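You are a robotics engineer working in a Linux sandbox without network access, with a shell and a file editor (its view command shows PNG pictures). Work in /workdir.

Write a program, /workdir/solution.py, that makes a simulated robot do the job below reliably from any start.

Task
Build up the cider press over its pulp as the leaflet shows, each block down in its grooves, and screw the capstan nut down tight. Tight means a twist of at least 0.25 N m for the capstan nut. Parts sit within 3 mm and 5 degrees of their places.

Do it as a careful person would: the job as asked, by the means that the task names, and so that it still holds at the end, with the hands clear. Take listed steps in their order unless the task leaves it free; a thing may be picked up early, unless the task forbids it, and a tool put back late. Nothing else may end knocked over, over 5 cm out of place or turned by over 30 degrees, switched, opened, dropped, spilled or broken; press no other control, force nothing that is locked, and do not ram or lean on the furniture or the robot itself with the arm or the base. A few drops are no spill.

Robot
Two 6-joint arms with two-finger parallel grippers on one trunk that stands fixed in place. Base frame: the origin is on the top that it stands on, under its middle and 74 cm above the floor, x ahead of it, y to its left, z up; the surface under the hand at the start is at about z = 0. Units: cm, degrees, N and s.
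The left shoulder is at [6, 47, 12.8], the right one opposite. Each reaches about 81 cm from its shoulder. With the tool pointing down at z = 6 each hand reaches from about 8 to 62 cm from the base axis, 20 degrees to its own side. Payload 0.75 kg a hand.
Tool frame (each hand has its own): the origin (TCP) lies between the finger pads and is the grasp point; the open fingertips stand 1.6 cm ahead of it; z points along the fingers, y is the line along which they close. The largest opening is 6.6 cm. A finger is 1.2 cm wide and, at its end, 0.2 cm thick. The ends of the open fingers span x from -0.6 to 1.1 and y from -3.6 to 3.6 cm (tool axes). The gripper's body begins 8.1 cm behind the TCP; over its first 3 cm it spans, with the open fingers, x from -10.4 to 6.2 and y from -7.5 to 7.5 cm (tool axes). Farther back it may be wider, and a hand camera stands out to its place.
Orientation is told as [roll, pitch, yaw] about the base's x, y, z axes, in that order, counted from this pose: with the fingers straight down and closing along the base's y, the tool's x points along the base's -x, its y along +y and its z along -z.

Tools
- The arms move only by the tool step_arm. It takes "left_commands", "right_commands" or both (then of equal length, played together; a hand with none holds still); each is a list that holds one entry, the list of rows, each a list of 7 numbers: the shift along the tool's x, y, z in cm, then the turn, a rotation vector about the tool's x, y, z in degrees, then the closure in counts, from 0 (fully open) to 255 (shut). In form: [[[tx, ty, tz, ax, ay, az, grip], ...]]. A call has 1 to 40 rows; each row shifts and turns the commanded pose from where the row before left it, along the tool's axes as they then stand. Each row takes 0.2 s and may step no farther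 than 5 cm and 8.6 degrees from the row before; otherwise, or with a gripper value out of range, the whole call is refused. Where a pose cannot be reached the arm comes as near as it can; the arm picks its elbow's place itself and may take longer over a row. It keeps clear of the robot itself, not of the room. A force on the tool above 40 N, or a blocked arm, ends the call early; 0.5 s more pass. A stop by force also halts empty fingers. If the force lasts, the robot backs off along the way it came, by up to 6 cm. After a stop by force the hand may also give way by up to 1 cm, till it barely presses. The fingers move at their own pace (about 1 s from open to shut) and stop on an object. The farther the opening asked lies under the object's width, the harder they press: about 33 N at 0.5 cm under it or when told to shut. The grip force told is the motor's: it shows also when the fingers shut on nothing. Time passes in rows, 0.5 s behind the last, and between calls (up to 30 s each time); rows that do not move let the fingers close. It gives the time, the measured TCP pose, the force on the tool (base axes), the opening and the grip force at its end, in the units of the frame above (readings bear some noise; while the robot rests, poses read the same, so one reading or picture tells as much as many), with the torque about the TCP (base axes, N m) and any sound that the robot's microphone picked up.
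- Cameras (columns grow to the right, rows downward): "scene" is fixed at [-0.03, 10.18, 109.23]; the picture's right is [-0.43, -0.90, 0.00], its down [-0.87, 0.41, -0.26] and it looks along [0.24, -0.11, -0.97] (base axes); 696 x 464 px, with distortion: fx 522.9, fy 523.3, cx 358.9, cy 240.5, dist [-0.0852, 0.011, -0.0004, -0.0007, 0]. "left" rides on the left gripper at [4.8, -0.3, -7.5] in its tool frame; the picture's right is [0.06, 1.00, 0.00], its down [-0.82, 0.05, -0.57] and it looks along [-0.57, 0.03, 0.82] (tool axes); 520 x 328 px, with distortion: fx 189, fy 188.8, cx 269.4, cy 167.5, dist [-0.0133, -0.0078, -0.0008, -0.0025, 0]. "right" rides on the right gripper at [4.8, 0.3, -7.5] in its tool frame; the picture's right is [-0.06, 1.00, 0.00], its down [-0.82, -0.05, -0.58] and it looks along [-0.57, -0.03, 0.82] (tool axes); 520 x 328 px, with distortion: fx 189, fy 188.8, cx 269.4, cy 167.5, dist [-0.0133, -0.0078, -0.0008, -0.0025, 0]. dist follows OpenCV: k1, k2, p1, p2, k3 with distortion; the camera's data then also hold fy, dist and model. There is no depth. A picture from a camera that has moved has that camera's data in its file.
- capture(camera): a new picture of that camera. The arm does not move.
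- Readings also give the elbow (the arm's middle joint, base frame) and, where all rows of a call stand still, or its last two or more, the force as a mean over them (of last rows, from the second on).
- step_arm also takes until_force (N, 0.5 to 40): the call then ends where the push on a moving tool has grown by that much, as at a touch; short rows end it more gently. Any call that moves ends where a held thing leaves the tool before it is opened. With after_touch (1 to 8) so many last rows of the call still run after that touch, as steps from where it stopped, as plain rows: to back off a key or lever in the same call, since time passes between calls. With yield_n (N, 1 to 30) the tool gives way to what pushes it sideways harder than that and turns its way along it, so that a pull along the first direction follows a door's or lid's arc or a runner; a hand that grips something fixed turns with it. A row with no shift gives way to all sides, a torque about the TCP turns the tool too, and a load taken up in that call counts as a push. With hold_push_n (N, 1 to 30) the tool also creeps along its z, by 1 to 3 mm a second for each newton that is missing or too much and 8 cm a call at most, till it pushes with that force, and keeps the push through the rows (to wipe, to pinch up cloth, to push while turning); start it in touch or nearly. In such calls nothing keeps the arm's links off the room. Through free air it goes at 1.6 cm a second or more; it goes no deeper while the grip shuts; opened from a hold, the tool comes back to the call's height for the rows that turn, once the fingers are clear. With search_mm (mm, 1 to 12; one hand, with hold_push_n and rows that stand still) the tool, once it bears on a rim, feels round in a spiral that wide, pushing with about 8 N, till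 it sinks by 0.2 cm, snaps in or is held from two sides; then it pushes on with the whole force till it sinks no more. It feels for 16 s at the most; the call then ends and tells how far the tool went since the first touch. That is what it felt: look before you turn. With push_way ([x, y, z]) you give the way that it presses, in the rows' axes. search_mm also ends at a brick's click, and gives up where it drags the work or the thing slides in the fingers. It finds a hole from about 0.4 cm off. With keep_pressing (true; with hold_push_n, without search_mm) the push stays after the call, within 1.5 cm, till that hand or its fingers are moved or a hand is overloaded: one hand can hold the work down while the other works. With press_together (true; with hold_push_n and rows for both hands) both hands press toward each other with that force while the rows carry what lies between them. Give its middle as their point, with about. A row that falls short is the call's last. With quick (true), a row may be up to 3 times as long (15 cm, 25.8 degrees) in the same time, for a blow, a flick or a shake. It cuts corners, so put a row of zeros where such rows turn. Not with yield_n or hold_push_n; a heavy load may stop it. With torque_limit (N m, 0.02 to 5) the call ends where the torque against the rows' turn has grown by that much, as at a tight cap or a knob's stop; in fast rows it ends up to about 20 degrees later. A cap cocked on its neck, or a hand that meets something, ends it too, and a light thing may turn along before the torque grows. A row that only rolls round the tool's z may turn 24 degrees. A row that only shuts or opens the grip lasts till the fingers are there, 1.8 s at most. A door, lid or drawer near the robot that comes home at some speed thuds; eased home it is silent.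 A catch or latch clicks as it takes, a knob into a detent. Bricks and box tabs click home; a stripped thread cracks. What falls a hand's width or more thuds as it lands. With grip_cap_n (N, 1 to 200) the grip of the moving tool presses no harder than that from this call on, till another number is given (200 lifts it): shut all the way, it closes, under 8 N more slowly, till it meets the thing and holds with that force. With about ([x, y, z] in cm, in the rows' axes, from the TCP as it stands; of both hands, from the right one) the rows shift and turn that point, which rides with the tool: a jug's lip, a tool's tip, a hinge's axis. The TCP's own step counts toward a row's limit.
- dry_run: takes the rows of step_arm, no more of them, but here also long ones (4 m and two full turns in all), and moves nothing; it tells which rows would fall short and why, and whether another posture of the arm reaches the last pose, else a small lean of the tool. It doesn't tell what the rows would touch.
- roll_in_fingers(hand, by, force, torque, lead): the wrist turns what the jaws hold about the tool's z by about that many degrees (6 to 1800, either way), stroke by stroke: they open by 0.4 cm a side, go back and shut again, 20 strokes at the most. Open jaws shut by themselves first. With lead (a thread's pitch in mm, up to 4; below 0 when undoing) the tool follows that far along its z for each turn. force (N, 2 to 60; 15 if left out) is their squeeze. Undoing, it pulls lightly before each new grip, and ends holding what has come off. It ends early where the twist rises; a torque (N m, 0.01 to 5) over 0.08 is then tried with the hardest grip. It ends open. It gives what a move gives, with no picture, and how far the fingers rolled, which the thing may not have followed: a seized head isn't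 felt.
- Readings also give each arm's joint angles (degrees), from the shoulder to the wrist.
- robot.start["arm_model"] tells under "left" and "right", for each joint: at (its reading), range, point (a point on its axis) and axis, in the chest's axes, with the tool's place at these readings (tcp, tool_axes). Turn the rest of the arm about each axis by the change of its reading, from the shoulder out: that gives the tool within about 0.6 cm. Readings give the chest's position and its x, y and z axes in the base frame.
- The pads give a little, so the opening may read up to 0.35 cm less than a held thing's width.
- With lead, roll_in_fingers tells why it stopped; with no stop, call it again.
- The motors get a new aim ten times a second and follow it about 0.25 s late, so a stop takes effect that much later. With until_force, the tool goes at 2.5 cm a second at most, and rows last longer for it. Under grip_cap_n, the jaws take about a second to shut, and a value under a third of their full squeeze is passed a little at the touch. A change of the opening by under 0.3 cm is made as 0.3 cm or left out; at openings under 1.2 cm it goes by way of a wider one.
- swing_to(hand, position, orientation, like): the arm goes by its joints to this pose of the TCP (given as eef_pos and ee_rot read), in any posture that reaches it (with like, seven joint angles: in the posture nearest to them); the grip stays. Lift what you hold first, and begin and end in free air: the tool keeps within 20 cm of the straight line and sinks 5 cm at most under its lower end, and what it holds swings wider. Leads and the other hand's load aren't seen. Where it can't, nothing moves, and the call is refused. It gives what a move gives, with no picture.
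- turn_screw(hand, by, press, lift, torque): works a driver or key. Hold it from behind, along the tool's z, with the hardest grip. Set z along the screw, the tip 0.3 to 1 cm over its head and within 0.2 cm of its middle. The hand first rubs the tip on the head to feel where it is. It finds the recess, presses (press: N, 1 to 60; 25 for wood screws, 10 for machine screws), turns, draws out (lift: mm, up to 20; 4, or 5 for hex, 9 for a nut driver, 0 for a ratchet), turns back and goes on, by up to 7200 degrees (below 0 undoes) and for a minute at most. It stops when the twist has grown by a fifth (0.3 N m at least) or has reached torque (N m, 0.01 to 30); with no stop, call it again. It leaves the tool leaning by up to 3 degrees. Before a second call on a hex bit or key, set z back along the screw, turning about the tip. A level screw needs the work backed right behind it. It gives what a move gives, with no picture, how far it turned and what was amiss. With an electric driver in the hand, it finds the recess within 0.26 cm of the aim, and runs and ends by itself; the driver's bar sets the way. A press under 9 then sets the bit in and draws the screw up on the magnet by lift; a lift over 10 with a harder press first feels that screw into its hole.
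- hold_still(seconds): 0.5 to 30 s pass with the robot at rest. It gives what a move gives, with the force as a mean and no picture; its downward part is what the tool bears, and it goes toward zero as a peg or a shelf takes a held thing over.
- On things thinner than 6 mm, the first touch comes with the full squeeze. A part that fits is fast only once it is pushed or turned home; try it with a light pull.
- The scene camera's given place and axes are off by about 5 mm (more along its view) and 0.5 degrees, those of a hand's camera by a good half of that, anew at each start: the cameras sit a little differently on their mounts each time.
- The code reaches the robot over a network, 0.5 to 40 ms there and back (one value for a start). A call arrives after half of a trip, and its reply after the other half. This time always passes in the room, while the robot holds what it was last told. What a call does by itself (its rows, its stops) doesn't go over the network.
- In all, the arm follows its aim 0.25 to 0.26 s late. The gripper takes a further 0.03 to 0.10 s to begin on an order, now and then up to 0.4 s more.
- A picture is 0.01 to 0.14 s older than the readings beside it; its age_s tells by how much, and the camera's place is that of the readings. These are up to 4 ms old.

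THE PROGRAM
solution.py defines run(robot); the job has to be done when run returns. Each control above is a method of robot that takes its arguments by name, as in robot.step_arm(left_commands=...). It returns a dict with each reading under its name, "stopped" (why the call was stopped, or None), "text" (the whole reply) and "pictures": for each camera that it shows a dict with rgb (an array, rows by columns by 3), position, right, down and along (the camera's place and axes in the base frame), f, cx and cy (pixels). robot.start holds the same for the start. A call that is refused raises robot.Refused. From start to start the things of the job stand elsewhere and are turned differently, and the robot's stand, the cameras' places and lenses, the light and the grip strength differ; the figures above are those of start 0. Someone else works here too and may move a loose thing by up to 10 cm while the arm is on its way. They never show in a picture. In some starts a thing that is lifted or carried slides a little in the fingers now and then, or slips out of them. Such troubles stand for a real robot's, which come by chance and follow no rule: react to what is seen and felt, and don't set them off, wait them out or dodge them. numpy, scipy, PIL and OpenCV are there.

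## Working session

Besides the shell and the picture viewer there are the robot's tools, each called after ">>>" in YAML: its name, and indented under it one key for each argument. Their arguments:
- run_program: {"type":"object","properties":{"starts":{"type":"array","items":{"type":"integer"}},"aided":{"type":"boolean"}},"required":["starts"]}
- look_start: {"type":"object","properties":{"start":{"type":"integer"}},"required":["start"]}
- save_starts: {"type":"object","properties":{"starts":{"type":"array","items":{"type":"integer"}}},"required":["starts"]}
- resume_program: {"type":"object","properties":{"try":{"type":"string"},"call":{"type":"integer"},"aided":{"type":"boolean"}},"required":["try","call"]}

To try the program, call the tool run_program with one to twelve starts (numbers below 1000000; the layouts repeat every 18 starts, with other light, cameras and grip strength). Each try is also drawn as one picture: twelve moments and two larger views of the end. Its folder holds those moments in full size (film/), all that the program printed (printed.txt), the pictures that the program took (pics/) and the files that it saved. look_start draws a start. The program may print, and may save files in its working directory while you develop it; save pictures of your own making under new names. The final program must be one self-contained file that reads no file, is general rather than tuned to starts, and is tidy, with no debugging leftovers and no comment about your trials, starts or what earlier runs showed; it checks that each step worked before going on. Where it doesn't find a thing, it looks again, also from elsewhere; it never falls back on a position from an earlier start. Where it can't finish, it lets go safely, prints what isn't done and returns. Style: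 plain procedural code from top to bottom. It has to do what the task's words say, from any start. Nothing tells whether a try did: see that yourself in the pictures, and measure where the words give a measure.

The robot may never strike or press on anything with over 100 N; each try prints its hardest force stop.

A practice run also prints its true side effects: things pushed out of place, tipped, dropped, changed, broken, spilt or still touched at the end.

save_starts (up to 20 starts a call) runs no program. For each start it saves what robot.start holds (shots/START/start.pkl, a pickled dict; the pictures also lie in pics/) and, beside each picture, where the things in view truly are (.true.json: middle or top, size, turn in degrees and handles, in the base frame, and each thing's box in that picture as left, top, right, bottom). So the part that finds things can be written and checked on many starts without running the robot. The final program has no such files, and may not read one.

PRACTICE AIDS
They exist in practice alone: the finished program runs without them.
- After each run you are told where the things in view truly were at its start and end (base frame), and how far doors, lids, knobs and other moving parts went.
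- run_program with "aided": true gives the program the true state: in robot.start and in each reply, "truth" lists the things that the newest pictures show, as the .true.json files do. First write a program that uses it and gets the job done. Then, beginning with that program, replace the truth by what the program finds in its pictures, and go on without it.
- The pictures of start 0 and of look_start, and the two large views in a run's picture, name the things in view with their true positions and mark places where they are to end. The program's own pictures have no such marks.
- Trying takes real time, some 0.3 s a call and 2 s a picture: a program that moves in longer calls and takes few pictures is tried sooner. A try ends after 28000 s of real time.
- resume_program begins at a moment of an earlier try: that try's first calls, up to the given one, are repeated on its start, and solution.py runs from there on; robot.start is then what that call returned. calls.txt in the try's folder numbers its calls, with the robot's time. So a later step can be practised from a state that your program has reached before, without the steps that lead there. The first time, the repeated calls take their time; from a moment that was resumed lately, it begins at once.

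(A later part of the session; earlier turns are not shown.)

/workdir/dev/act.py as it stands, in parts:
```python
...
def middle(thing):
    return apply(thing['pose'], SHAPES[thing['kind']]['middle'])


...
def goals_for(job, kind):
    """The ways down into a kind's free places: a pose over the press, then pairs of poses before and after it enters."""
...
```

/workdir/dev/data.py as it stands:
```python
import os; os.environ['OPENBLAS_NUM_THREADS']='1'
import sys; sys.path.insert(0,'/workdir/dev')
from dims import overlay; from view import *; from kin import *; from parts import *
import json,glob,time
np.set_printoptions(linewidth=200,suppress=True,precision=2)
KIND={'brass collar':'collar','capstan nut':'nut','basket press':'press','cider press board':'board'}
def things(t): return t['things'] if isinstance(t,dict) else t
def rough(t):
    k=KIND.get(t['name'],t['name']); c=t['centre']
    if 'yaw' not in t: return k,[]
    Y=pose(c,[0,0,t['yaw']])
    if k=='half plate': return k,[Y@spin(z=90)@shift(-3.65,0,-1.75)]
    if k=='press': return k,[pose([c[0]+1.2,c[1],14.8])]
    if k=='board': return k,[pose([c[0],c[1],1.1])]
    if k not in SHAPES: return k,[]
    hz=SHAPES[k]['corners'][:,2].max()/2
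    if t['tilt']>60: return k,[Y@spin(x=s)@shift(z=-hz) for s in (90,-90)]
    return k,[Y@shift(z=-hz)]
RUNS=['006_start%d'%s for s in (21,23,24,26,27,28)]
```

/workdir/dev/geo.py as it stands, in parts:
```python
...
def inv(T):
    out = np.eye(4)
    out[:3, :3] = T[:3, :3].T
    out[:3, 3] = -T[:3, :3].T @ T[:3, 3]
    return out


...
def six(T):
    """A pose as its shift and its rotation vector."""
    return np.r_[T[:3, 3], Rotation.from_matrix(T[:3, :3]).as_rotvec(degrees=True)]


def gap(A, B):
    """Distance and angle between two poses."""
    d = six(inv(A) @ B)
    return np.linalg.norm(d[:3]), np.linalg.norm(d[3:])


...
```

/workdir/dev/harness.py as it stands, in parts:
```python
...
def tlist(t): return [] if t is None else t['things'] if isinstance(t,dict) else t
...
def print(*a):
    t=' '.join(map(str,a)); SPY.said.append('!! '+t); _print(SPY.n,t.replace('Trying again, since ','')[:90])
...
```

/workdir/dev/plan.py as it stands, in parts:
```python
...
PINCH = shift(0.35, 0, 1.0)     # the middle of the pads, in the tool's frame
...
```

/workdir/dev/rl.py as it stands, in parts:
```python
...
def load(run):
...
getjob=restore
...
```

```bash
cd /workdir/dev; cat rl.py harness.py x8.py mkstate.py sub.py build.py q4.py c15.py c16.py e1.py
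```

```text
from data import *
from job import *
import act,job as jobmod,os
src=open('/workdir/dev/harness.py').read(); exec(src[:src.index('def bare')])
def rough_pose(t):
    k,W=rough(t); return k,(W[0] if W else None)
def load(run):
    d=sorted(glob.glob(f'/workdir/runs/{run}'.replace(':','_start')))[-1]; L=[]
    with open(d+'/log.pkl','rb') as f:
        try:
            while True: L.append(pickle.load(f))
        except Exception: pass
    files=sorted([p for p in glob.glob(d+'/pics/*.png') if not os.path.basename(p).startswith('000')],key=lambda p:int(os.path.basename(p).split('_')[0]))
    caps=[e for e in L if e['call']=='capture']
    for e,p in zip(caps[::-1],files[::-1]) if len(files)>len(caps) else zip(caps,files): e['file']=p
    L[0]['dir']=d
    return L
def reply_of(e):
    r=dict(e['reply']); c=e['args']['camera']; assert e['file'].endswith(c+'.png')
    r['pictures']={c:dict(r['pictures'][c],rgb=cv2.imread(e['file'])[:,:,::-1].copy())}; return r
getjob=restore
def getview(e,job):
    cam=e['args']['camera']; v=make_view(reply_of(e)['pictures'][cam]); arm=None; v['camera']=cam
    if cam!='scene':
        arm=job['arms'][HANDS.index(cam)]; arm['mount']=inv(arm['read'])@v['read']@arm.get('skew',np.eye(4)); v['pose']=tool(arm)@arm['mount']
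    else: v['pose']=job.get('overhead',v['read'])
    return v,arm
def draw(job,v,s=2,box_=None,gamma=0.8,press=True):
    h,w=v['rgb'].shape[:2]; b=box_ or (0,0,w,h); im=None
    im=overlay(v,SHAPES['press'],inv(v['pose'])@(job['press']['pose'] if press else shift(z=900)),screens_in(job,v,job['press']),s=s,box_=b,gamma=gamma,col=(0,255,255))
    for t in job['things']: im=overlay(v,SHAPES[t['kind']],inv(v['pose'])@t['pose'],screens_in(job,v,t),s=s,box_=b,im=im,col=(0,255,0))
    return im
def after(L,n):
    """the job as it stood after the pictures up to n were worked in"""
    return getjob(next(e for e in L[n+1:] if e['call']!='capture')['job'])
def show(L,ns,s=1.5,box_=None,cols=2,marks=True,gamma=.8):
    ims=[]
    for n in ns:
        j=after(L,n); v,_=getview(L[n],j); h,w=v['rgb'].shape[:2]
        im=draw(j,v,s,box_,gamma) if marks else crop(v['rgb'].astype(np.uint8),*(box_ or (0,0,w,h)),s,gamma)
        cv2.putText(im,str(n),(4,18),0,0.6,(255,255,0),2); ims.append(im)
    montage(ims,cols)
def calls(L,a=0,b=9999):
    for e in L[1:]:
        if a<=e['n']<=b:
            r=e['reply']; x=''
            for t in e['said']: print('   ',t)
            if e['call']=='step_arm':
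                h=[k for k in e['args'] if 'commands' in k][0].split('_')[0]
                x=f"{h[0]}{len(e['args'][h+'_commands'][0])} p{r[h+'_eef_pos']} F{np.round(r[h+'_contact_force']).astype(int)} op{r[h+'_opening']} {r['stopped'] or ''}"
            elif e['call']=='capture': x=e['args']['camera']
            print(e['n'],r.get('t',''),'/'.join([f for f in e['stack'] if f not in('next_step','bring','play','drive','call','<listcomp>')][:3]),x)
def story(L):
    """one line for each step"""
    out,last='',None
    for e in L[1:]:
        st=[f for f in e['stack'] if f not in('next_step','bring','<listcomp>')]; top=st[0] if st else ''
        for t in e['said']: out+=('\n'+t+'\n' if len(t)>20 else ' '+t)
        if top!=last:
            if top=='approach' : out+='\n'
            j=e['job']; extra=''
            if top in('insert','set_down'): extra=''.join('(%s %s)'%(a['name'][0].upper(),j['things'][a['load']]['kind']) for a in j['arms'] if a['load'] is not None)
            if top not in('let_go','check_place'): out+=' %s%s@%d'%(top[:8],extra,e['n'])
            last=top
    print(out.replace('\n\n','\n'))
class Replay:
    def __init__(s,entries): s.e=list(entries)
    def capture(s,camera):
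        e=s.e.pop(0); assert e['args']['camera']==camera; return reply_of(e)
if __name__=='__main__':
    for r in sys.argv[1:]:
        for d in sorted(glob.glob(f'/workdir/runs/{r}*'.replace(':','_start'))): print('==',os.path.basename(d)); story(load(os.path.basename(d)))
def truth(L,n,kind):
    return [(t['centre'],t.get('yaw'),t.get('tilt')) for t in tlist(L[n]['reply'].get('truth')) if rough(t)[0]==kind]
def track(L,a,b,kind):
    for e in L[a:b+1]:
        if e['call']=='capture' and L[e['n']+1]['call']!='capture':
            j=after(L,e['n']); print(e['n'],e['stack'][-4:-1],'true',truth(L,e['n'],kind) or truth(L,e['n']-1,kind),'est',[(middle(t).round(1).tolist(),round(heading(t['pose'][:3,0])),round(angle(t['pose'][:3,2],UP)),round(float(t['score']),2)) for t in j['things'] if t['kind']==kind and not t['placed']])
import pickle, time, traceback
CPU_CAP=800
def tlist(t): return [] if t is None else t['things'] if isinstance(t,dict) else t
def snapshot(job):
    s={k:v for k,v in job.items() if k not in('robot','arms','fixtures','notes')}
    s['fixtures']=[T for _,T in job['fixtures']]
    s['arms']=[{k:(v if k!='load' else (None if v is None else ([t is v for t in job['things']]+[True]).index(True))) for k,v in a.items()} for a in job['arms']]
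    return s
def restore(s,robot=None):
    job=dict({'odds':np.ones(len(SPOTS)),'looks':0},**s); job.update(robot=robot,notes=[]); job['things']=[dict(t) for t in s['things']]; job['arms']=[dict(a) for a in s['arms']]
    if 'stands' not in job: job['stands']={k:pose([*T[:2,3],ground_at(job['board']['pose'],T[:3,3])],(0,0,heading(T[:3,0]))) for k,T in job.pop('rests').items()}
    if len(job['odds'])!=len(SPOTS): job['odds']=np.ones(len(SPOTS))
    F=s['fixtures']+[STILL]*(len(s['fixtures'])%3==0)
    job['fixtures']=list(zip([SHAPES['board'],PRESS_HULL,LEAFLET,MAST,ARM_BASE,ARM_BASE,TRUNK][-len(F):],F))
    for a in job['arms']: a['load']=None if a['load'] is None else job['things'][a['load']]
    return job
def bare(r):
    r=dict(r); r['pictures']={c:{k:v for k,v in p.items() if k!='rgb'} for c,p in (r.get('pictures') or {}).items()}; r['text']=r.get('text','')[-300:] if r.get('stopped') else ''; return r
class Spy:
    def __init__(s,robot):
        s.r=robot; s.start=robot.start; s.Refused=robot.Refused; s.n=0; s.job=None; s.t=0; s.f=open('log.pkl','wb'); s.said=[]
        pickle.dump(dict(n=0,call='start',args={},stack=[],reply=bare(robot.start),job=None,said=[],cpu=0),s.f)
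    def __getattr__(s,name):
        def call(**k):
            r=getattr(s.r,name)(**k); s.n+=1; s.t=r.get('t',s.t)
            st=[f.name for f in traceback.extract_stack()[:-1]]; st=st[len(st)-st[::-1].index('run'):] if 'run' in st else st
            if s.job: s.said+=s.job['notes']; s.job['notes'].clear()
            pickle.dump(dict(n=s.n,call=name,args=k,stack=st,reply=bare(r),job=snapshot(s.job) if s.job else None,said=s.said,cpu=time.process_time()),s.f); s.said=[]; s.f.flush()
            if time.process_time()>CPU_CAP and name=='capture': raise RuntimeError('cpu cap')
            return r
        return call
_run,_new_job,_print=run,new_job,print
def new_job(robot):
    if 'STATE' in globals():
        import base64,zlib
        robot.job=restore(pickle.loads(zlib.decompress(base64.b64decode(STATE))),robot); take_readings(robot.job,robot.start)
    else: robot.job=_new_job(robot)
    return robot.job
def print(*a):
    t=' '.join(map(str,a)); SPY.said.append('!! '+t); _print(SPY.n,t.replace('Trying again, since ','')[:90])
def run(robot):
    global SPY
    SPY=Spy(robot)
    try: _run(SPY)
    except Exception: SPY.said.append(traceback.format_exc()); _print(SPY.n,traceback.format_exc()[-300:])
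    SPY.hold_still(seconds=0.5); _print('calls',SPY.n,'cpu',round(time.process_time()))
CPU_CAP=1100
_regard=regard_load; DROPS={}
def regard_load(job,arm):
    _regard(job,arm)
    if not DROPS:
        rng=np.random.default_rng(int(abs(job['robot'].start['left_eef_pos'][0])*1000+abs(job['robot'].start['right_eef_pos'][1])*77))
        DROPS.update(rng=rng,kinds=[str(rng.choice(['half plate','long block','dark block','none'])),str(rng.choice(['thrust bar','collar','nut','nut']))])
    thing,rng=arm['load'],DROPS['rng']; kind=thing['kind']
    if kind not in DROPS['kinds']: return
    DROPS['kinds'].remove(kind); X=tool(arm); top=job['press']['pose'][:3,3]; over=rng.uniform()<0.3
    ob=obstacles_for(job,thing)
    for k in range(200):
        to=np.r_[top[:2]+unit(X[:2,3]-top[:2])*rng.uniform(3,8),top[2]+LEVEL[kind]+rng.uniform(6,9)] if over else np.r_[X[:2,3]+rng.uniform(0,0.45)*(top[:2]-X[:2,3]),rng.uniform(15,23)]
        Y=pose(to,rng.normal(0,[20,20,20]))@shift(*-X[:3,3])@X
        if poses_cost(arm,[Y],4,ob)<1.5 and distances(apply(Y@arm['hold'],SHAPES[kind]['points']),ob).min()>1.5: break
    else: return
    make_way(job,arm,[Y]); travel(job,arm,Y)
    arm['load']=None; set_grip(job,arm,6.6); forget(job,thing); job['robot'].hold_still(seconds=1)
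    raise Trouble('DROP %s%s'%(kind,' over the press'*over))
# usage: mkstate.py run n  -> state.py holds the job as it was just before call n+1
from rl import *
import base64,zlib
L=load(sys.argv[1]); n=int(sys.argv[2]); s=L[n+1]['job']
open('state.py','w').write('STATE=%r\n'%base64.b64encode(zlib.compress(pickle.dumps(s))))
def sub(f,*pairs):
    s=open(f).read()
    for a,b in pairs:
        assert s.count(a)==1,(f,a,s.count(a)); s=s.replace(a,b)
    open(f,'w').write(s)
def between(f,a,b):
    s=open(f).read(); i=s.index(a); return s[i:s.index(b,i)] if b else s[i:]
import sys,re
out=[]
for f in sys.argv[1:]:
    s=open(f'/workdir/dev/{f}.py').read()
    s=re.sub(r'^from (geo|kin|parts|see|plan|act|job) import \*\n','',s,flags=re.M)
    out.append(s.strip('\n')+'\n')
open('/workdir/solution.py','w').write('\n\n'.join(out))
from rl import *
def follow(L,a,b,kind):
    for e in L[a:b+1]:
        r=e['reply']; j=getjob(L[e['n']+1]['job'])
        for t in e['said']: print('   ',t)
        if e['call']=='capture' and L[e['n']+1]['call']=='capture': continue
        th=[t for t in j['things'] if t['kind']==kind and not t['placed']]
        x=''
        if e['call']=='step_arm':
            h=[k for k in e['args'] if 'commands' in k][0].split('_')[0]; x=f"{h[0]} {r[h+'_eef_pos']} op{r[h+'_opening']}"
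        print(e['n'],'/'.join([f for f in e['stack'] if f not in ('next_step','bring','play','drive','look','<listcomp>')][:3]),x,'true',[t for t in truth(L,e['n'],kind)],'est',[(middle(t).round(2).tolist(),round(angle(t['pose'][:3,2],UP))) for t in th])
if __name__=='__main__':
    L=load(sys.argv[1]); print(getjob(L[int(sys.argv[2])]['job'])['press']['pose'][:3,3].round(2)); follow(L,int(sys.argv[2]),int(sys.argv[3]),sys.argv[4])
from rl import *
def key(run,a,b):
    L=load(run)
    for e in L[a:b+1]:
        r=e['reply']; j=getjob(L[e['n']+1]['job']); nut=placed(j,'nut')[0]
        for t in e['said']: print('   ',t[:80])
        if e['call']!='step_arm': continue
        h=[k for k in e['args'] if 'commands' in k][0].split('_')[0]; arm=j['arms'][HANDS.index(h)]; K=tool(arm)@KEY
        ts=tlist(r.get('truth')); p=[t for t in ts if t['name']=='basket press']; n=[t for t in ts if 'nut' in t['name']]
        print(e['n'],e['stack'][3] if e['stack'][2]=='set_key' else e['stack'][2],h[0],len(e['args'][h+'_commands'][0]),'key',(K[:3,3]-nut['pose'][:3,3]).round(2),'lean%d'%angle(-K[:3,2],UP),'rel%d'%wrap(heading(K[:3,1])-heading(nut['pose'][:3,0])-45,90),'q5 %d'%arm['q'][5],'op',r[h+'_opening'],'gf',r[h+'_grasp_force'],'tw%.2f'%arm['twist'],'P',p and (p[0]['centre'][:2],p[0]['yaw'],p[0].get('tilt')),'N',n and (n[0]['centre'][2],n[0]['yaw']),(r['stopped'] or '')[25:60])
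if __name__=='__main__': key(sys.argv[1],int(sys.argv[2]),int(sys.argv[3]))
from rl import *
def state(L,n):
    e=L[n]; r=e['reply']; j=getjob(L[n+1]['job']); nut=placed(j,'nut')[0]; h=[k for k in e['args'] if 'commands' in k][0].split('_')[0]; arm=j['arms'][HANDS.index(h)]; K=tool(arm)@KEY
    ts=tlist(r.get('truth')); p=next((t for t in ts if t['name']=='basket press'),None); nt=next((t for t in ts if 'nut' in t['name']),None)
    d=K[:3,3]-np.r_[j['press']['pose'][:2,3],nut['pose'][2,3]]
    return dict(h=h[0],d=d,loc=K[:3,:3].T@(d*(1,1,0)),tw=arm['twist'],op=r[h+'_opening'],tilt=p and p.get('tilt'),pyaw=p and p['yaw'],pc=p and p['centre'],nyaw=nt and nt['yaw'],q5=arm['q'][5],lean=angle(-K[:3,2],UP))
if __name__=='__main__':
  for d in sorted(sum((glob.glob(f'/workdir/runs/{r}*') for r in sys.argv[1:]),[])):
    L=load(os.path.basename(d)); out=[]; ends=[]
    for e in L[1:-1]:
        if e['call']=='step_arm' and 'torque_limit' in e['args']:
            n=e['n']; a,b=state(L,n-1),state(L,n); m=n
            while 'roll' in L[m+2]['stack']: m+=1
            ends.append('%.1f>%.1f'%(np.hypot(*a['d'][:2]),np.hypot(*b['d'][:2])))
            if m>n:
                S=[state(L,k) for k in range(n,m+1)]; c=S[-1]
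                out.append('   tight %d steps loc %s>%s z%.1f tw%.2f>%.2f op%.2f tilt%d nut%d pyaw%d'%(m-n,b['loc'][:2].round(1),c['loc'][:2].round(1),b['d'][2],b['tw'],c['tw'],max(s['op'] for s in S),max(s['tilt'] or 0 for s in S),wrap((c['nyaw'] or 0)-(b['nyaw'] or 0)),(c['pyaw'] or 0)-(b['pyaw'] or 0)))
    if ends: print(d[-6:],a['h'],'lean%d'%a['lean'],*ends); print('\n'.join(out))
# true end errors (relative to the press) of each run; cm
from rl import *
def end_errors(L):
    T=None
    for e in L[::-1]:
        ts=tlist(e['reply'].get('truth'))
        if sum(rough(t)[0] in LEVEL and t['centre'][2]>13 for t in ts if 'centre' in t)==9 and any(t['name']=='basket press' for t in ts): T=ts; break
    if T is None: return 'not all nine in view/placed'
    p=next(t for t in T if t['name']=='basket press'); P=pose(p['centre'],(0,0,p['yaw']+90))@shift(1.2); out=[]
    for k in LEVEL:
        for t in T:
            if rough(t)[0]==k:
                c=apply(inv(P),t['centre']); due={'half plate':(3.65*np.sign(c[0]),0),'long block':(0,3.3*np.sign(c[1])),'dark block':(3.3*np.sign(c[0]),0)}.get(k,(0,0))
                z={'half plate':15.45,'long block':16.3,'dark block':18.3,'thrust bar':19.7,'collar':20.6,'nut':22.1}[k]
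                d=np.linalg.norm(np.r_[c[:2]-due,t['centre'][2]-z]); yaw=abs(wrap(t['yaw']-p['yaw'],90)) if k not in('collar','nut') else 0
                out.append('%s%.2f%s'%(k[0],d,'/%d'%max(yaw,min(t['tilt'],180-t['tilt'] if k in('collar','thrust bar') else 999)) if yaw>1 or 1<t['tilt']<179 or (t['tilt']>90 and k not in('collar','thrust bar')) else ''))
    return '@%d '%e['n']+' '.join(out)+' press %s %s'%(p['centre'],p['yaw'])
if __name__=='__main__':
    for d in sorted(glob.glob(f'/workdir/runs/{sys.argv[1]}*')): print(d[-2:],end_errors(load(os.path.basename(d))))
```

```bash
cd /workdir/dev; export OPENBLAS_NUM_THREADS=1; python3 c16.py 026 023 2>&1 | cut -c1-200
```

```text
tart56 l lean12 0.2>0.1 0.1>0.1 0.1>0.2 0.2>0.2 0.3>0.3 0.1>0.1 0.1>0.1 0.3>0.4 0.0>0.2 0.3>0.4 0.2>0.2
   tight 1 steps loc [0.  0.1]>[0.1 0. ] z2.4 tw0.05>0.07 op4.20 tilt0 nut-6 pyaw0
   tight 20 steps loc [ 0.3 -0.3]>[1.2 0.5] z2.5 tw-0.01>0.27 op4.35 tilt1 nut-24 pyaw-1
   tight 4 steps loc [ 0.2 -0.1]>[ 0.2 -0.1] z2.0 tw0.01>0.75 op4.35 tilt0 nut-1 pyaw0
tart57 l lean11 0.1>0.3 0.3>0.2 0.1>0.2 0.1>0.2 0.1>0.2 0.1>0.2 0.1>0.2 0.2>0.2 0.1>0.3
   tight 1 steps loc [-0.1  0.3]>[-0.1  0.2] z1.9 tw0.04>0.04 op4.19 tilt0 nut-6 pyaw0
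   tight 8 steps loc [-0.3 -0. ]>[-0.2 -0. ] z1.8 tw-0.00>0.62 op4.28 tilt0 nut-14 pyaw0
tart59 l lean10 0.2>0.2 0.1>0.2 0.3>0.4 0.1>0.1 0.1>0.2 0.3>0.3 0.1>0.2 0.1>0.0 0.1>0.2
   tight 7 steps loc [ 0.1 -0.2]>[ 0.  -0.2] z2.1 tw0.02>0.69 op4.29 tilt0 nut-12 pyaw0
tart63 l lean11 0.0>0.2 0.1>0.3 0.1>0.4 0.2>0.3 0.1>0.3 0.1>0.3 0.1>0.1 0.2>0.5
   tight 8 steps loc [-0.5  0.2]>[-0.4  0.2] z2.1 tw-0.02>0.69 op4.33 tilt0 nut-16 pyaw0
tart64 r lean2 0.1>0.3 0.1>0.2 0.1>0.3 0.1>0.3 0.2>0.2 0.1>0.2 0.2>0.1 0.2>0.0 0.1>0.2
   tight 9 steps loc [-0.2 -0. ]>[-0.2  0. ] z1.9 tw-0.01>0.70 op4.32 tilt0 nut-20 pyaw0
tart65 l lean12 0.1>0.3 0.3>0.2 0.1>0.0 0.1>0.2 0.1>0.1 0.2>0.3 0.2>0.3 0.1>0.2 0.1>0.5
   tight 1 steps loc [-0.1  0.3]>[-0.1  0.2] z2.0 tw0.07>0.05 op4.20 tilt0 nut-7 pyaw0
   tight 8 steps loc [-0.4  0.2]>[-0.5  0.3] z2.4 tw0.03>0.73 op4.34 tilt0 nut-17 pyaw0
tart66 l lean14 0.0>0.1 0.1>0.3 0.1>0.1 0.1>0.4 0.2>0.3 0.1>0.1 0.1>0.2 0.2>0.1 0.2>1.7 0.2>0.3
   tight 20 steps loc [ 1.5 -0.7]>[ 0.8 -2.8] z2.5 tw0.04>0.35 op4.29 tilt3 nut-1 pyaw-1
   tight 5 steps loc [ 0.3 -0.1]>[ 0.3 -0.2] z2.2 tw0.00>0.64 op4.26 tilt0 nut-6 pyaw0
tart68 l lean10 0.1>0.2 0.2>0.2 0.2>0.3 0.1>0.2 0.1>0.2 0.2>0.1 0.2>0.2 0.2>0.1 0.2>0.5
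   tight 1 steps loc [-0.2  0. ]>[-0.2  0. ] z1.7 tw0.02>0.04 op4.20 tilt0 nut-8 pyaw0
   tight 9 steps loc [-0.4  0.3]>[-0.4  0.3] z1.6 tw0.02>0.62 op4.31 tilt0 nut-19 pyaw0
tart69 l lean11 0.2>0.1 0.1>0.1 0.1>0.1 0.2>0.2 0.2>0.2 0.2>0.3 0.1>0.1 0.2>0.3 0.1>0.4
   tight 1 steps loc [-0.   0.1]>[0.1 0. ] z2.3 tw0.07>0.06 op4.19 tilt0 nut-7 pyaw0
   tight 7 steps loc [-0.3  0.1]>[-0.3  0. ] z1.8 tw0.04>0.62 op4.27 tilt0 nut-14 pyaw0
tart70 l lean5 0.2>0.1 0.2>0.2 0.2>0.0 0.1>0.1 0.2>0.1 0.4>0.4 0.2>0.3 0.3>0.6 0.0>0.1
   tight 17 steps loc [-0.5  0.4]>[-0.5  0.8] z2.6 tw-0.03>0.51 op4.42 tilt2 nut-30 pyaw-1
   tight 4 steps loc [-0.1  0. ]>[-0.1  0. ] z2.0 tw-0.01>0.63 op4.11 tilt0 nut-1 pyaw0
art100 r lean5 0.1>0.3 0.1>0.1 0.2>0.3 0.2>0.4 0.4>0.4 0.2>0.2 0.6>1.3 0.3>0.1 0.4>0.8
   tight 20 steps loc [ 1.1 -0.7]>[-0.3 -0.2] z1.4 tw0.12>0.04 op4.23 tilt4 nut-95 pyaw-2
   tight 20 steps loc [-0.7  0.4]>[-0.2 -1. ] z1.2 tw0.03>0.23 op4.40 tilt2 nut-32 pyaw-14
art103 l lean11 0.1>0.2 0.2>0.1 0.3>0.4 0.2>0.1 0.2>0.2 0.1>0.2 0.3>0.3 0.4>0.3 0.2>0.2
   tight 1 steps loc [-0.   0.2]>[-0.   0.1] z1.2 tw0.02>0.02 op4.19 tilt0 nut-6 pyaw0
   tight 8 steps loc [-0.1 -0.2]>[-0.2 -0.2] z1.4 tw-0.05>0.61 op4.36 tilt0 nut-17 pyaw0
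art106 l lean4 0.2>0.2 0.1>0.2 0.4>0.4 0.3>0.3 0.3>0.3 0.1>0.2 0.2>0.3 0.0>0.2 0.1>0.2
   tight 6 steps loc [-0.1 -0.2]>[-0.1 -0.2] z1.7 tw-0.03>0.60 op4.26 tilt0 nut-12 pyaw0
art107 l lean12 0.1>0.2 0.2>0.1 0.2>0.4 0.2>0.1 0.2>0.4 0.1>0.2 0.2>0.3 0.1>0.2 0.1>0.4
   tight 1 steps loc [-0.   0.2]>[0.  0.1] z0.7 tw0.06>0.04 op4.21 tilt0 nut-9 pyaw0
   tight 8 steps loc [-0.4  0.2]>[-0.4  0.3] z1.3 tw-0.01>0.62 op4.34 tilt0 nut-18 pyaw0
tart93 l lean11 0.0>0.2 0.1>0.3 0.1>0.3 0.1>0.4 0.1>0.2 0.2>0.2 0.1>0.2 0.1>0.3 0.1>0.1
   tight 6 steps loc [-0.1  0. ]>[-0.2  0.2] z1.5 tw0.01>0.65 op4.27 tilt0 nut-8 pyaw0
tart94 r lean13 0.1>0.3 0.2>0.3 0.2>0.3 0.1>0.3 0.3>0.3 0.1>0.3 0.2>0.3 0.1>0.2 0.0>0.3
   tight 7 steps loc [-0.3  0.1]>[-0.3  0.1] z1.7 tw0.05>0.61 op4.37 tilt0 nut-14 pyaw0
tart96 l lean12 0.1>0.2 0.2>0.1 0.4>0.5 0.5>0.7 0.1>0.2 0.1>0.3 0.1>0.1 0.1>0.5 0.1>0.2
   tight 7 steps loc [-0.5  0.3]>[-0.4  0.2] z1.2 tw-0.02>0.54 op4.22 tilt0 nut-15 pyaw0
   tight 4 steps loc [-0.2 -0.1]>[-0.2 -0. ] z1.6 tw-0.03>0.72 op4.22 tilt0 nut-1 pyaw0
tart97 l lean11 0.1>0.2 0.2>0.3 0.2>0.4 0.2>0.4 0.1>0.3 0.2>0.4 0.2>0.3 0.1>0.4 0.2>0.2
   tight 7 steps loc [-0.2 -0. ]>[-0.2  0. ] z1.7 tw-0.03>0.66 op4.32 tilt0 nut-14 pyaw0
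```

```bash
cd /workdir/dev; export OPENBLAS_NUM_THREADS=1; python3 rl.py 026:107 026:96 026:100 026:98 2>&1 | cut -c1-420
```

```text
== 026_start107
 find_pre@1 take_pos@4
 approach@8 take@10 lift@14 regard_l@15
!! Trying again, since DROP half plate.
 approach@19 take@21 lift@25 regard_l@26 insert(L half plate)@27 0.12/0.12 -> 0.09/-0.06
 approach@48 take@52 lift@56 regard_l@57 insert(L half plate)@58 0.11/0.00 -> 0.16/-0.04
 approach@79 take@81 lift@87 regard_l@88 insert(R long block)@89 0.05/0.03 -> 0.04/-0.01
 approach@107 take@109 lift@113 regard_l@114 insert(R long block)@115 0.10/0.02 0.24/0.00 0.08/0.49 0.37/1.16 0.24/0.66 0.17/0.54 0.25/0.60 0.26/0.90 0.15/0.63 0.29/0.85
!! Trying again, since the long block does not go in.
 free_han@202
 approach@212 take@214 lift@218 regard_l@219 insert(R long block)@220 0.08/0.05 -> 0.17/-0.01
 approach@238 take@240 lift@245 regard_l@246 insert(R dark block)@247 0.09/0.06 -> 0.05/0.06
 approach@269 take@271 lift@275 regard_l@276 insert(R dark block)@277 0.08/-0.01 -> 0.12/-0.04
 approach@297 take@299 lift@308 regard_l@309 insert(L thrust bar)@310 0.17/0.25 0.19/0.00 -> 0.15/0.04
 approach@336 take@340 lift@344 regard_l@345 insert(R collar)@346 0.02/-0.30 -> 0.07/0.03
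 approach@364 take@366 lift@370 regard_l@371
!! Trying again, since DROP nut over the press.
 approach@375 take@384
!! Trying again, since the fingers shut to 2.38 cm on the nut.
 free_han@390
 approach@392 take@394
!! Trying again, since the fingers shut to 2.38 cm on the nut.
 free_han@398
 approach@400 take@404
!! Trying again, since the fingers shut to 2.39 cm on the nut.
 free_han@408
 approach@410 take@412
!! Trying again, since the fingers shut to 2.39 cm on the nut.
 free_han@416
 approach@418 take@420
!! Trying again, since the fingers shut to 2.38 cm on the nut.
 free_han@424
 approach@426 take@428
!! Trying again, since the fingers shut to 2.36 cm on the nut.
 free_han@433
 approach@435 take@439
!! Trying again, since the fingers shut to 2.36 cm on the nut.
 free_han@443
 approach@445 take@451 lift@455 regard_l@456 pass_ove@457 insert(L nut)@470 0.19/0.19 -> 0.04/1.12 screw_do@489 1.07/0.04 0.96/0.01 0.81/0.04 0.66/0.03 0.51/0.04 0.37/0.11 0.21/0.06 0.07/0.62 leave@569
!! The press is built up and the nut is tight (0.62 N m).
 @572
== 026_start96
 find_pre@1 take_pos@4
 approach@8 take@10 lift@14
!! Trying again, since the half plate slipped out of the left hand.
 free_han@15
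 approach@16 take@18 lift@22 regard_l@23
!! Trying again, since DROP half plate.
 approach@27 take@31 lift@35 regard_l@36 insert(L half plate)@37 0.14/-0.05 0.16/-0.03 0.16/0.05 -> 0.21/-0.03
 approach@71 take@80 lift@85 regard_l@86 insert(L half plate)@87 0.19/0.16 0.19/0.05 0.13/0.06 -> 0.14/-0.03
 approach@116 take@118 lift@122 regard_l@123 insert(R long block)@124 0.12/0.06 0.11/0.21
!! Trying again, since the long block lies 0.2 cm beside and 0.0 cm over its place.
 -> 0.19/0.04
 approach@151 take@153 lift@159 regard_l@160 insert(R long block)@161 0.02/0.04 -> 0.04/0.04
 approach@175 take@179 lift@185 regard_l@186 insert(R long block)@187 0.76/1.04 0.28/1.32 0.60/0.34 0.04/0.43 0.07/0.52 0.18/0.58 0.08/0.46 0.04/0.45 0.12/0.33 0.07/0.33
!! Trying again, since the long block does not go in.
 free_han@266
 approach@276 take@278 lift@282 regard_l@283 insert(R long block)@284
!! Trying again, since the right hand is held back.
 free_han@298
 approach@308 take@310 lift@314 regard_l@315 insert(R long block)@316 0.10/0.06 0.06/-0.02 -> 0.06/-0.02
 approach@341 take@343 lift@351 regard_l@352 insert(R dark block)@353 0.17/0.02 0.13/-0.05 0.16/-0.03 0.04/-0.04 -> 0.06/0.03
 approach@399 take@401 lift@405 regard_l@406 set_down(R dark block)@407
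 approach@416 take@418 lift@424 regard_l@425 insert(R dark block)@426 0.10/-0.01 0.07/0.04 -> 0.13/0.01
 approach@450 take@452 lift@456 regard_l@457 insert(L thrust bar)@458 0.15/0.20 0.10/0.09 -> 0.08/0.01
 approach@481 take@483 lift@487 regard_l@488 insert(R collar)@489 0.13/0.36 0.05/-0.06 -> 0.06/-0.01
 approach@515 take@517 lift@521 regard_l@522
!! Trying again, since DROP nut.
 approach@526 take@530 lift@534 regard_l@535 insert(R nut)@536 0.20/0.32 0.12/0.26 -> 0.10/1.10 screw_do@559 1.10/0.04 0.92/0.03 0.80/0.03
!! Trying again, since the left arm was stopped: stopped in row 3 (left hand): the held thing left the tool; the commanded pose is now the measured one.
 free_han@597 screw_do@598 0.50/0.09 0.35/0.01 0.22/0.03 0.06/0.54 -0.05/0.72 leave@657
!! The press is built up and the nut is tight (0.72 N m).
 @659
== 026_start100
 find_pre@1 take_pos@4
 approach@8 take@10 lift@14 regard_l@15 insert(L half plate)@16 0.06/0.04 -> 0.01/-0.06
 approach@43 take@45 lift@50 regard_l@51 set_down(L half plate)@52
 approach@61
!! Trying again, since the half plate does not lie as it seemed.
!! Trying again, since the half plate does not lie as it seemed.
 take@130
!! Trying again, since the half plate is not where it was.
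 approach@133 take@142 lift@146 regard_l@147 insert(L half plate)@148 0.10/0.34 0.07/0.26 -> 0.09/0.00
 approach@176 take@178 lift@182 regard_l@183
!! Trying again, since DROP long block over the press.
 free_han@189
 approach@190 take@192 lift@196 regard_l@197 insert(R long block)@198 0.24/0.55 0.03/0.04 -> 0.15/0.07
 approach@221 take@228 lift@232 regard_l@233 pass_ove@234 insert(L long block)@246 0.09/0.19 0.04/0.09 -> 0.16/-0.02
 approach@278 take@280 lift@285 regard_l@286 insert(R dark block)@287 0.04/0.07 -> 0.09/0.11
 approach@305 take@307 lift@311 regard_l@312 insert(R dark block)@313 0.12/0.03 0.11/0.03 0.07/0.04 -> 0.03/-0.00
 approach@345 take@351 lift@355
!! Trying again, since the thrust bar slipped out of the left hand.
 free_han@356
 approach@357 take@361 lift@365 regard_l@366 insert(L thrust bar)@367
!! Trying again, since the left hand is held back.
 free_han@379
 approach@388 take@390 lift@394 regard_l@395 insert(L thrust bar)@396 0.15/-0.16 0.10/0.26 -> 0.05/0.13
 approach@419 take@423 lift@427 regard_l@428
!! Trying again, since DROP collar.
 approach@432 take@436 lift@448 regard_l@449 insert(R collar)@450 0.56/0.55 0.05/-0.24 -> 0.06/-0.01
 approach@487 take@489 lift@495 regard_l@496 insert(R nut)@497 0.20/0.23 -> 0.04/1.15 screw_do@516 1.12/0.02 0.99/0.10 0.85/0.04 0.68/0.06 0.52/0.07 0.37/0.02 0.26/0.04 0.21/0.06
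!! Trying again, since the right arm was stopped: stopped in row 7 (right hand): the held thing left the tool; the commanded pose is now the measured one.
 free_han@633 screw_do@634
!! Trying again, since the press does not show.
!! Trying again, since the press does not show.
!! Trying again, since the press does not show.
!! Trying again, since the press does not show.
!! Trying again, since the press does not show.
!! Trying again, since the press does not show.
!! Trying again, since the press does not show.
!! Trying again, since the press does not show.
 leave@650
!! Not done: the nut is not tight.
 @652
== 026_start98
 find_pre@1 take_pos@4
 approach@8 take@10 lift@14 regard_l@15 insert(L half plate)@16 0.07/0.01 -> 0.08/-0.00
 approach@40 take@42 lift@46 regard_l@47 insert(L half plate)@48 0.03/0.08 -> 0.07/0.02
 approach@68 take@70
!! Trying again, since the long block is not where it was.
 approach@72 take@74 lift@79 regard_l@80 insert(R long block)@81 0.04/0.07 -> 0.11/0.00
 approach@111 take@115 lift@119 regard_l@120 insert(R long block)@121 0.06/0.08 -> 0.14/-0.01
 approach@142 take@144 lift@148 regard_l@149 insert(R dark block)@150 0.08/0.04 -> 0.10/0.11
 approach@174 take@179 lift@183 regard_l@184 insert(R dark block)@185 0.06/0.01 -> 0.05/-0.01
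 approach@204 take@206 lift@210 regard_l@211 insert(L thrust bar)@212 0.05/0.12 0.02/0.07 -> 0.07/0.09
 approach@236 take@240 lift@244 regard_l@245
!! Trying again, since DROP collar.
 approach@249 take@255
!! Trying again, since the right hand is held back.
 free_han@261
 approach@262 take@264
!! Trying again, since the right hand is held back.
 free_han@270
 approach@271 take@273
!! Trying again, since the right hand is held back.
 free_han@279
 approach@280 take@282
!! Trying again, since the right hand is held back.
 free_han@288
 approach@289 take@291
!! Trying again, since the right hand is held back.
 free_han@297
 approach@298 take@300
!! Trying again, since the right hand is held back.
 free_han@306
 approach@307 take@309
!! Trying again, since the right hand is held back.
 free_han@315
 approach@316 take@318
!! Trying again, since the right hand is held back.
 leave@324
!! Not done: a collar is not in its place, a nut is not in its place, the nut is not tight.
 @327
```

```bash
cd /workdir/dev; export OPENBLAS_NUM_THREADS=1; python3 c15.py 026:100 566 612 2>&1 | cut -c1-190
```

```text
566 roll r 34 key [0.23 0.07 1.48] lean2 rel0 q5 159 op 4.22 gf 0.6 tw0.02 P ([32.8, -4.5], -90.0, 0) N (22.4, -62.0) 
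567 roll r 1 key [0.31 0.17 1.57] lean2 rel4 q5 154 op 4.2 gf 0.1 tw0.01 P ([32.8, -4.5], -90.0, 0) N (22.4, -62.0) 
568 heave r 10 key [-0.01 -0.36  5.09] lean6 rel4 q5 153 op 4.2 gf 0.0 tw0.02 P ([32.8, -4.5], -90.0, 0) N (22.4, -62.0) 
    0.37/0.02
569 drive r 35 key [-0.22 -0.47  4.91] lean6 rel0 q5 -111 op 4.2 gf 0.1 tw0.01 P ([32.8, -4.5], -90.0, 0) N (22.4, -62.0) 
572 heave r 10 key [0.33 0.38 2.  ] lean3 rel0 q5 -111 op 4.22 gf 0.3 tw0.00 P ([32.8, -4.5], -90.0, 0) N (22.4, -53.0) 
573 heave r 3 key [0.46 0.49 1.71] lean3 rel0 q5 -111 op 4.28 gf 1.7 tw-0.01 P ([32.8, -4.5], -90.0, 0) N (22.4, -48.0) 
574 roll r 34 key [ 1.3  -0.39  1.37] lean1 rel0 q5 -76 op 4.18 gf 2.8 tw0.12 P ([32.8, -4.5], -90.0, 0) N (22.4, -58.0) and): the torque grew by the amount
575 roll r 1 key [ 1.33 -0.46  1.36] lean1 rel0 q5 -74 op 4.22 gf 3.9 tw0.17 P ([32.8, -4.5], -90.0, 0) N (22.4, -58.0) 
576 roll r 1 key [ 1.4  -0.58  1.34] lean1 rel0 q5 -71 op 4.23 gf 3.8 tw0.19 P ([32.8, -4.5], -90.0, 0) N (22.4, -58.0) 
577 roll r 1 key [ 1.43 -0.74  1.4 ] lean1 rel0 q5 -68 op 4.18 gf 3.1 tw0.14 P ([32.8, -4.5], -90.0, 0) N (22.4, -58.0) 
578 roll r 1 key [ 1.53 -0.79  1.4 ] lean1 rel0 q5 -66 op 4.23 gf 4.1 tw0.23 P ([32.8, -4.5], -90.0, 0) N (22.4, -58.0) 
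579 roll r 1 key [ 1.58 -0.82  1.41] lean1 rel-1 q5 -63 op 4.23 gf 4.1 tw0.30 P ([32.8, -4.4], -90.0, 0) N (22.4, -58.0) 
580 roll r 1 key [ 1.58 -0.87  1.53] lean1 rel-1 q5 -59 op 4.18 gf 3.7 tw0.27 P ([32.8, -4.4], -90.0, 1) N (22.4, -58.0) 
581 roll r 1 key [ 1.61 -0.85  1.58] lean1 rel-1 q5 -56 op 4.2 gf 3.1 tw0.23 P ([32.8, -4.3], -90.0, 1) N (22.5, -59.0) 
582 roll r 1 key [ 1.59 -0.96  1.6 ] lean1 rel-1 q5 -54 op 4.2 gf 2.8 tw0.24 P ([32.8, -4.3], -90.0, 1) N (22.5, -60.0) 
583 roll r 1 key [ 1.59 -0.94  1.63] lean1 rel-1 q5 -51 op 4.22 gf 4.1 tw0.28 P ([32.8, -4.2], -90.0, 1) N (22.5, -62.0) 
584 roll r 1 key [ 1.57 -0.9   1.63] lean1 rel-1 q5 -48 op 4.22 gf 3.5 tw0.32 P ([32.8, -4.2], -90.0, 2) N (22.5, -64.0) 
585 roll r 1 key [ 1.5  -0.89  1.7 ] lean1 rel-1 q5 -45 op 4.18 gf 2.1 tw0.22 P ([32.8, -4.1], -90.0, 2) N (22.6, -65.0) 
586 roll r 1 key [ 1.44 -0.87  1.72] lean1 rel0 q5 -42 op 4.2 gf 2.8 tw0.27 P ([32.8, -4.0], -90.0, 2) N (22.6, -67.0) 
587 roll r 1 key [ 1.38 -0.86  1.77] lean1 rel0 q5 -39 op 4.17 gf 2.7 tw0.21 P ([32.8, -4.0], -90.0, 2) N (22.6, -69.0) 
588 roll r 1 key [ 1.31 -0.79  1.82] lean1 rel0 q5 -36 op 4.18 gf 2.5 tw0.38 P ([32.8, -3.9], -90.0, 3) N (22.7, -71.0) 
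589 roll r 1 key [ 1.21 -0.74  1.83] lean1 rel0 q5 -33 op 4.18 gf 2.8 tw0.28 P ([32.8, -3.8], -90.0, 3) N (22.7, -74.0) 
590 roll r 1 key [ 1.09 -0.69  1.85] lean1 rel0 q5 -29 op 4.17 gf 2.6 tw0.34 P ([32.9, -3.8], -90.0, 3) N (22.7, -77.0) 
591 roll r 1 key [ 1.03 -0.6   1.88] lean1 rel0 q5 -27 op 4.17 gf 2.2 tw0.30 P ([32.9, -3.7], -90.0, 4) N (22.7, -80.0) 
592 roll r 1 key [ 0.85 -0.48  1.87] lean1 rel0 q5 -23 op 4.17 gf 1.9 tw0.33 P ([32.9, -3.7], -90.0, 4) N (22.7, -87.0) 
593 roll r 1 key [ 0.48 -0.21  1.83] lean1 rel0 q5 -20 op 4.17 gf 1.8 tw0.28 P ([32.8, -3.8], -91.0, 2) N (22.6, -116.0) 
594 roll r 1 key [0.35 0.23 1.66] lean2 rel0 q5 -16 op 4.15 gf 1.5 tw0.04 P ([32.6, -4.1], -92.0, 0) N (22.3, -153.0) 
595 roll r 1 key [0.36 0.36 1.56] lean2 rel5 q5 -21 op 4.15 gf 1.6 tw-0.11 P ([32.6, -4.1], -92.0, 0) N (22.3, -150.0) 
596 heave r 10 key [-0.04 -0.26  5.04] lean7 rel5 q5 -22 op 4.1 gf 0.0 tw0.03 P ([32.6, -4.1], -92.0, 0) N (22.3, -150.0) 
    0.26/0.04
597 drive r 12 key [-0.16 -0.68  5.2 ] lean8 rel0 q5 -106 op 4.1 gf 0.0 tw-0.01 P ([32.6, -4.1], -92.0, 0) N (22.3, -150.0) 
600 line_up r 3 key [-0.39 -0.47  4.96] lean9 rel0 q5 -111 op 4.1 gf 0.1 tw-0.00 P ([32.6, -4.1], -92.0, 0) N (22.3, -150.0) 
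601 heave r 10 key [0.02 0.39 1.77] lean6 rel0 q5 -111 op 4.1 gf 0.0 tw-0.03 P ([32.6, -4.1], -92.0, 0) N (22.3, -149.0) 
602 roll r 34 key [0.2  0.13 1.53] lean5 rel0 q5 159 op 4.1 gf 0.7 tw0.06 P ([32.6, -4.1], -92.0, 0) N (22.2, -61.0) 
603 roll r 1 key [0.26 0.12 1.54] lean5 rel5 q5 154 op 4.1 gf 0.0 tw-0.04 P ([32.6, -4.1], -92.0, 0) N (22.2, -60.0) 
604 heave r 10 key [-0.1  -0.4   5.07] lean10 rel4 q5 153 op 4.1 gf 0.0 tw-0.01 P ([32.6, -4.1], -92.0, 0) N (22.2, -59.0) 
    0.21/0.06
605 drive r 35 key [-0.34 -0.45  4.79] lean8 rel0 q5 -110 op 4.1 gf 0.0 tw-0.05 P ([32.6, -4.1], -92.0, 0) N (22.2, -59.0) 
608 heave r 10 key [0.06 0.32 2.05] lean5 rel-1 q5 -110 op 4.1 gf 0.0 tw0.03 P ([32.6, -4.1], -92.0, 0) N (22.2, -59.0) 
609 heave r 3 key [0.19 0.49 1.36] lean5 rel-1 q5 -110 op 4.11 gf 0.2 tw0.01 P ([32.6, -4.1], -92.0, 0) N (22.2, -54.0) 
610 roll r 34 key [ 0.82 -0.21  1.16] lean4 rel-3 q5 110 op 4.15 gf 1.1 tw0.03 P ([32.6, -4.1], -92.0, 0) N (22.1, 88.0) hand): the torque grew by the amoun
611 roll r 1 key [ 0.81 -0.29  1.18] lean4 rel-3 q5 113 op 4.17 gf 2.4 tw0.12 P ([32.6, -4.1], -92.0, 0) N (22.1, 88.0) 
612 roll r 1 key [ 0.85 -0.37  1.17] lean4 rel-3 q5 115 op 4.18 gf 3.0 tw0.15 P ([32.6, -4.1], -92.0, 0) N (22.1, 87.0) 
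```

```bash
cd /workdir/dev; export OPENBLAS_NUM_THREADS=1; cat > c17.py <<'EOF'
from rl import *
def ins(run,a,b):
    L=load(run)
    for e in L[a:b+1]:
        r=e['reply']; j=getjob(L[e['n']+1]['job'])
        for t in e['said']: print('   ',t[:80])
        if e['call']=='capture' and L[e['n']+1]['call']=='capture': continue
        arm=next((x for x in j['arms'] if x['load']),None)
        if not arm: continue
        th=arm['load']; kind=th['kind']; h=arm['name']
        goal=min(goals_for(j,kind),key=lambda g:sum(gap(g[-1],th['pose'])))[-1]
        ts=tlist(r.get('truth')) or tlist(L[e['n']-1]['reply'].get('truth')); p=[t for t in ts if t['name']=='basket press']
        tt=sorted([t for t in ts if 'centre' in t and rough(t)[0]==kind],key=lambda t:np.linalg.norm(t['centre']-middle(th)))[:1]
        st=[f for f in e['stack'] if f not in ('next_step','bring','play','drive','look','<listcomp>','insert','get_ready')]
        tr=''
        if tt and p:
            c=np.array(tt[0]['centre'])-(np.array(p[0]['centre'])+(-1.2*0,0,0))*(1,1,0)
            tr='T%s y%d t%d'%(c.round(1),tt[0]['yaw'],tt[0]['tilt'])
        x=''
        if e['call']=='step_arm' and h+'_commands' in e['args']: x='F%s op%.2f'%(np.round(r[h+'_contact_force']).astype(int),r[h+'_opening'])
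        d=six(inv(goal)@th['pose'])
        print(e['n'],st[0][:7] if st else '',d[:3].round(2),d[3:].round(1),tr,x,'hold',six(inv(PINCH)@arm['hold']@arm['grasp']['held']@PINCH).round(1) if e['call']=='capture' else '')
if __name__=='__main__': ins(sys.argv[1],int(sys.argv[2]),int(sys.argv[3]))
EOF
python3 c17.py 026:107 115 165 2>&1 | cut -c1-170
```

```text
115 go_to_w [16.37 19.86 -9.38] [ -4.2   9.  -36.8] T[-15.  -16.9   6.5] y144 t11  hold 
116 go_to_w [16.41 19.83 -9.38] [ -4.2   9.  -37. ] T[-15.  -16.9   6.5] y144 t11  hold [-0.  -0.  -0.6 -0.1  1.2  0.5]
117 go_to_w [ 0.08 -0.34  3.17] [-0.7  0.1 -0.7] T[ 0.9  3.1 19. ] y0 t2 F[ -3 -17  -4] op1.93 hold 
119 survey [-0.3  -0.28  2.65] [-1.3  1.6 -0.8] T[ 0.9  3.1 19. ] y0 t2  hold [ 0.3 -0.  -0.8  0.   3.4  0.2]
120 line_up [ 0.03 -0.07  0.5 ] [ 0.2 -0.  -0. ] T[ 1.2  3.3 16.9] y1 t1 F[ 5 21  0] op1.93 hold 
121 line_up [ 0.02 -0.05  0.77] [ 0.4 -0.1 -0. ] T[ 1.2  3.3 17.1] y1 t1 F[ 3 13 -3] op1.93 hold 
122 line_up [ 0.01 -0.08  0.95] [ 0.7 -0.1 -0.1] T[ 1.2  3.3 17.3] y1 t1 F[ 3 16 -1] op1.93 hold 
124 survey [ 0.02 -0.02  0.96] [ 0.6 -0.4  0.1] T[ 1.2  3.3 17.3] y1 t1  hold [ 0.3 -0.  -0.8  0.   3.2  0.1]
125 heave [0.09 0.07 0.02] [-0.1 -0.4 -0.1] T[ 1.2  3.4 16.3] y0 t0 F[ -3 -15   0] op1.93 hold 
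127 survey [ 0.05  0.09 -0.  ] [-0.3 -0.2  0.1] T[ 1.2  3.4 16.3] y0 t0  hold [ 0.3 -0.  -0.8  0.1  3.5  0. ]
    0.10/0.02
128 heave [-0.01  0.1   0.8 ] [ 0.4 -0.4  0.1] T[ 1.2  3.4 17.1] y0 t1 F[ 1  4 -6] op1.93 hold 
129 line_up [-0.03 -0.14  0.94] [-0.2 -0.3  0. ] T[ 1.2  3.2 17.3] y0 t0 F[ 1  4 -6] op1.93 hold 
130 line_up [ 0.01 -0.03  1.05] [ 0.3 -0.4 -0.2] T[ 1.2  3.2 17.4] y0 t1 F[-2 -5 -2] op1.93 hold 
131 heave [ 0.13  0.23 -0.04] [-0.6 -0.2 -0.2] T[ 1.3  3.5 16.3] y0 t0 F[ -4 -18  -1] op1.93 hold 
133 survey [ 0.08  0.17 -0.02] [-0.4  0.1  0.2] T[ 1.3  3.5 16.3] y0 t0  hold [ 0.3 -0.  -0.8  0.1  3.7  0.1]
    0.24/0.00
134 heave [0.04 0.22 0.59] [0.1 0.1 0. ] T[ 1.3  3.6 16.9] y0 t0 F[ 1  5 -5] op1.93 hold 
135 line_up [ 0.04 -0.11  0.86] [-0.3  0.1 -0.5] T[ 1.3  3.2 17.2] y-1 t0 F[ 1  0 -6] op1.93 hold 
136 line_up [-0.08 -0.01  0.78] [-0.3  0.5 -0.2] T[ 1.2  3.4 17.1] y0 t0 F[ 2 10  2] op1.93 hold 
137 line_up [-0.05 -0.05  0.81] [0.7 0.  0.2] T[ 1.2  3.3 17.1] y0 t1 F[ 4 22  1] op1.93 hold 
138 line_up [-0.08 -0.12  1.11] [1.  0.  0.2] T[ 1.1  3.2 17.4] y0 t1 F[ 4 20  1] op1.93 hold 
139 heave [-0.01 -0.07  0.44] [ 0.  -0.2  0.4] T[ 1.2  3.3 16.8] y0 t0 F[ -2 -14   1] op1.93 hold 
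141 survey [-0.   -0.12  0.44] [0.  0.6 0.4] T[ 1.2  3.3 16.8] y0 t0  hold [ 0.3 -0.1 -0.8  0.2  4.6  0.2]
    0.08/0.49
142 heave [-0.04 -0.07  0.87] [0.3 0.4 0.4] T[ 1.1  3.3 17.2] y0 t0 F[ 1  5 -6] op1.93 hold 
143 line_up [-0.04 -0.01  0.92] [ 0.9  0.5 -0. ] T[ 1.2  3.4 17.2] y0 t1 F[ 1  2 -2] op1.93 hold 
144 line_up [ 0.06 -0.13  1.21] [0.4 0.1 0. ] T[ 1.2  3.3 17.5] y0 t0 F[-3 -9 -3] op1.93 hold 
145 line_up [ 0.01 -0.06  0.74] [0.1 0.5 0. ] T[ 1.2  3.3 17.1] y0 t0 F[ -3 -17  -4] op1.93 hold 
146 line_up [-0.06 -0.05  0.89] [0.4 0.6 0. ] T[ 1.1  3.3 17.2] y0 t1 F[ 2  9 -4] op1.93 hold 
147 heave [-0.03  0.01  0.  ] [-0.5  0.7 -0.1] T[ 1.2  3.4 16.3] y0 t1 F[ -3 -16  -2] op1.93 hold 
149 survey [-0.62 -0.09  0.16] [-2.  10.6 -5.4] T[ 1.2  3.4 16.3] y0 t1  hold [ 0.4 -0.3 -0.6  4.7 17.   2.4]
    0.37/1.16
150 heave [-0.62 -0.11  0.85] [-1.4 10.5 -5.3] T[ 1.2  3.4 17. ] y0 t0 F[ 1 10 -4] op1.93 hold 
151 line_up [-0.32  0.2   1.42] [ 1.6 -0.2  0.5] T[ 1.1  3.7 17.7] y5 t11 F[ 3 15  0] op1.93 hold 
152 line_up [-0.06  0.02  1.06] [ 1.  -0.2 -0. ] T[ 1.3  3.5 17.3] y4 t9 F[-1 -9 -1] op1.93 hold 
153 line_up [ 0.12 -0.22  1.02] [ 0.2 -0.3 -0.3] T[ 1.5  3.3 17.3] y4 t9 F[ 0 -5 -2] op1.93 hold 
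154 line_up [0.15 0.   0.94] [ 0.6 -0.1  0.1] T[ 1.5  3.5 17.2] y5 t8 F[0 3 0] op1.93 hold 
155 line_up [ 0.11 -0.04  0.82] [0.4 0.4 0.2] T[ 1.5  3.5 17. ] y5 t8 F[ 0 -5 -1] op1.93 hold 
156 line_up [ 0.02 -0.09  0.75] [0.5 0.8 0.1] T[ 1.4  3.4 17. ] y5 t8 F[ 2  8 -4] op1.93 hold 
157 line_up [ 0.   -0.06  0.96] [0.8 0.9 0.1] T[ 1.4  3.5 17.2] y5 t8 F[ 2 11 -4] op1.93 hold 
158 heave [ 0.14 -0.07  0.57] [ 0.7  0.5 -0.2] T[ 1.5  3.5 16.8] y4 t6 F[-2 -8  4] op1.93 hold 
160 survey [0.23 0.17 0.57] [ 0.6  0.9 -1.7] T[ 1.5  3.5 16.8] y4 t6  hold [ 0.6 -0.3 -0.5  5.6 18.7  3. ]
    0.24/0.66
161 heave [0.22 0.16 1.02] [ 1.3  0.9 -1.8] T[ 1.5  3.4 17.2] y3 t5 F[ 2 11 -5] op1.93 hold 
162 line_up [ 0.06 -0.23  1.1 ] [ 1.  -0.1 -0.2] T[ 1.3  3.  17.3] y5 t6 F[ 4 17 -2] op1.93 hold 
163 line_up [ 0.02 -0.08  1.09] [ 1.2 -0.1  0.1] T[ 1.2  3.2 17.3] y5 t6 F[0 9 2] op1.93 hold 
164 heave [ 0.18 -0.06  0.64] [ 0.4 -0.4  0.1] T[ 1.3  3.3 16.8] y6 t2 F[ -2 -10   5] op1.93 hold 
```

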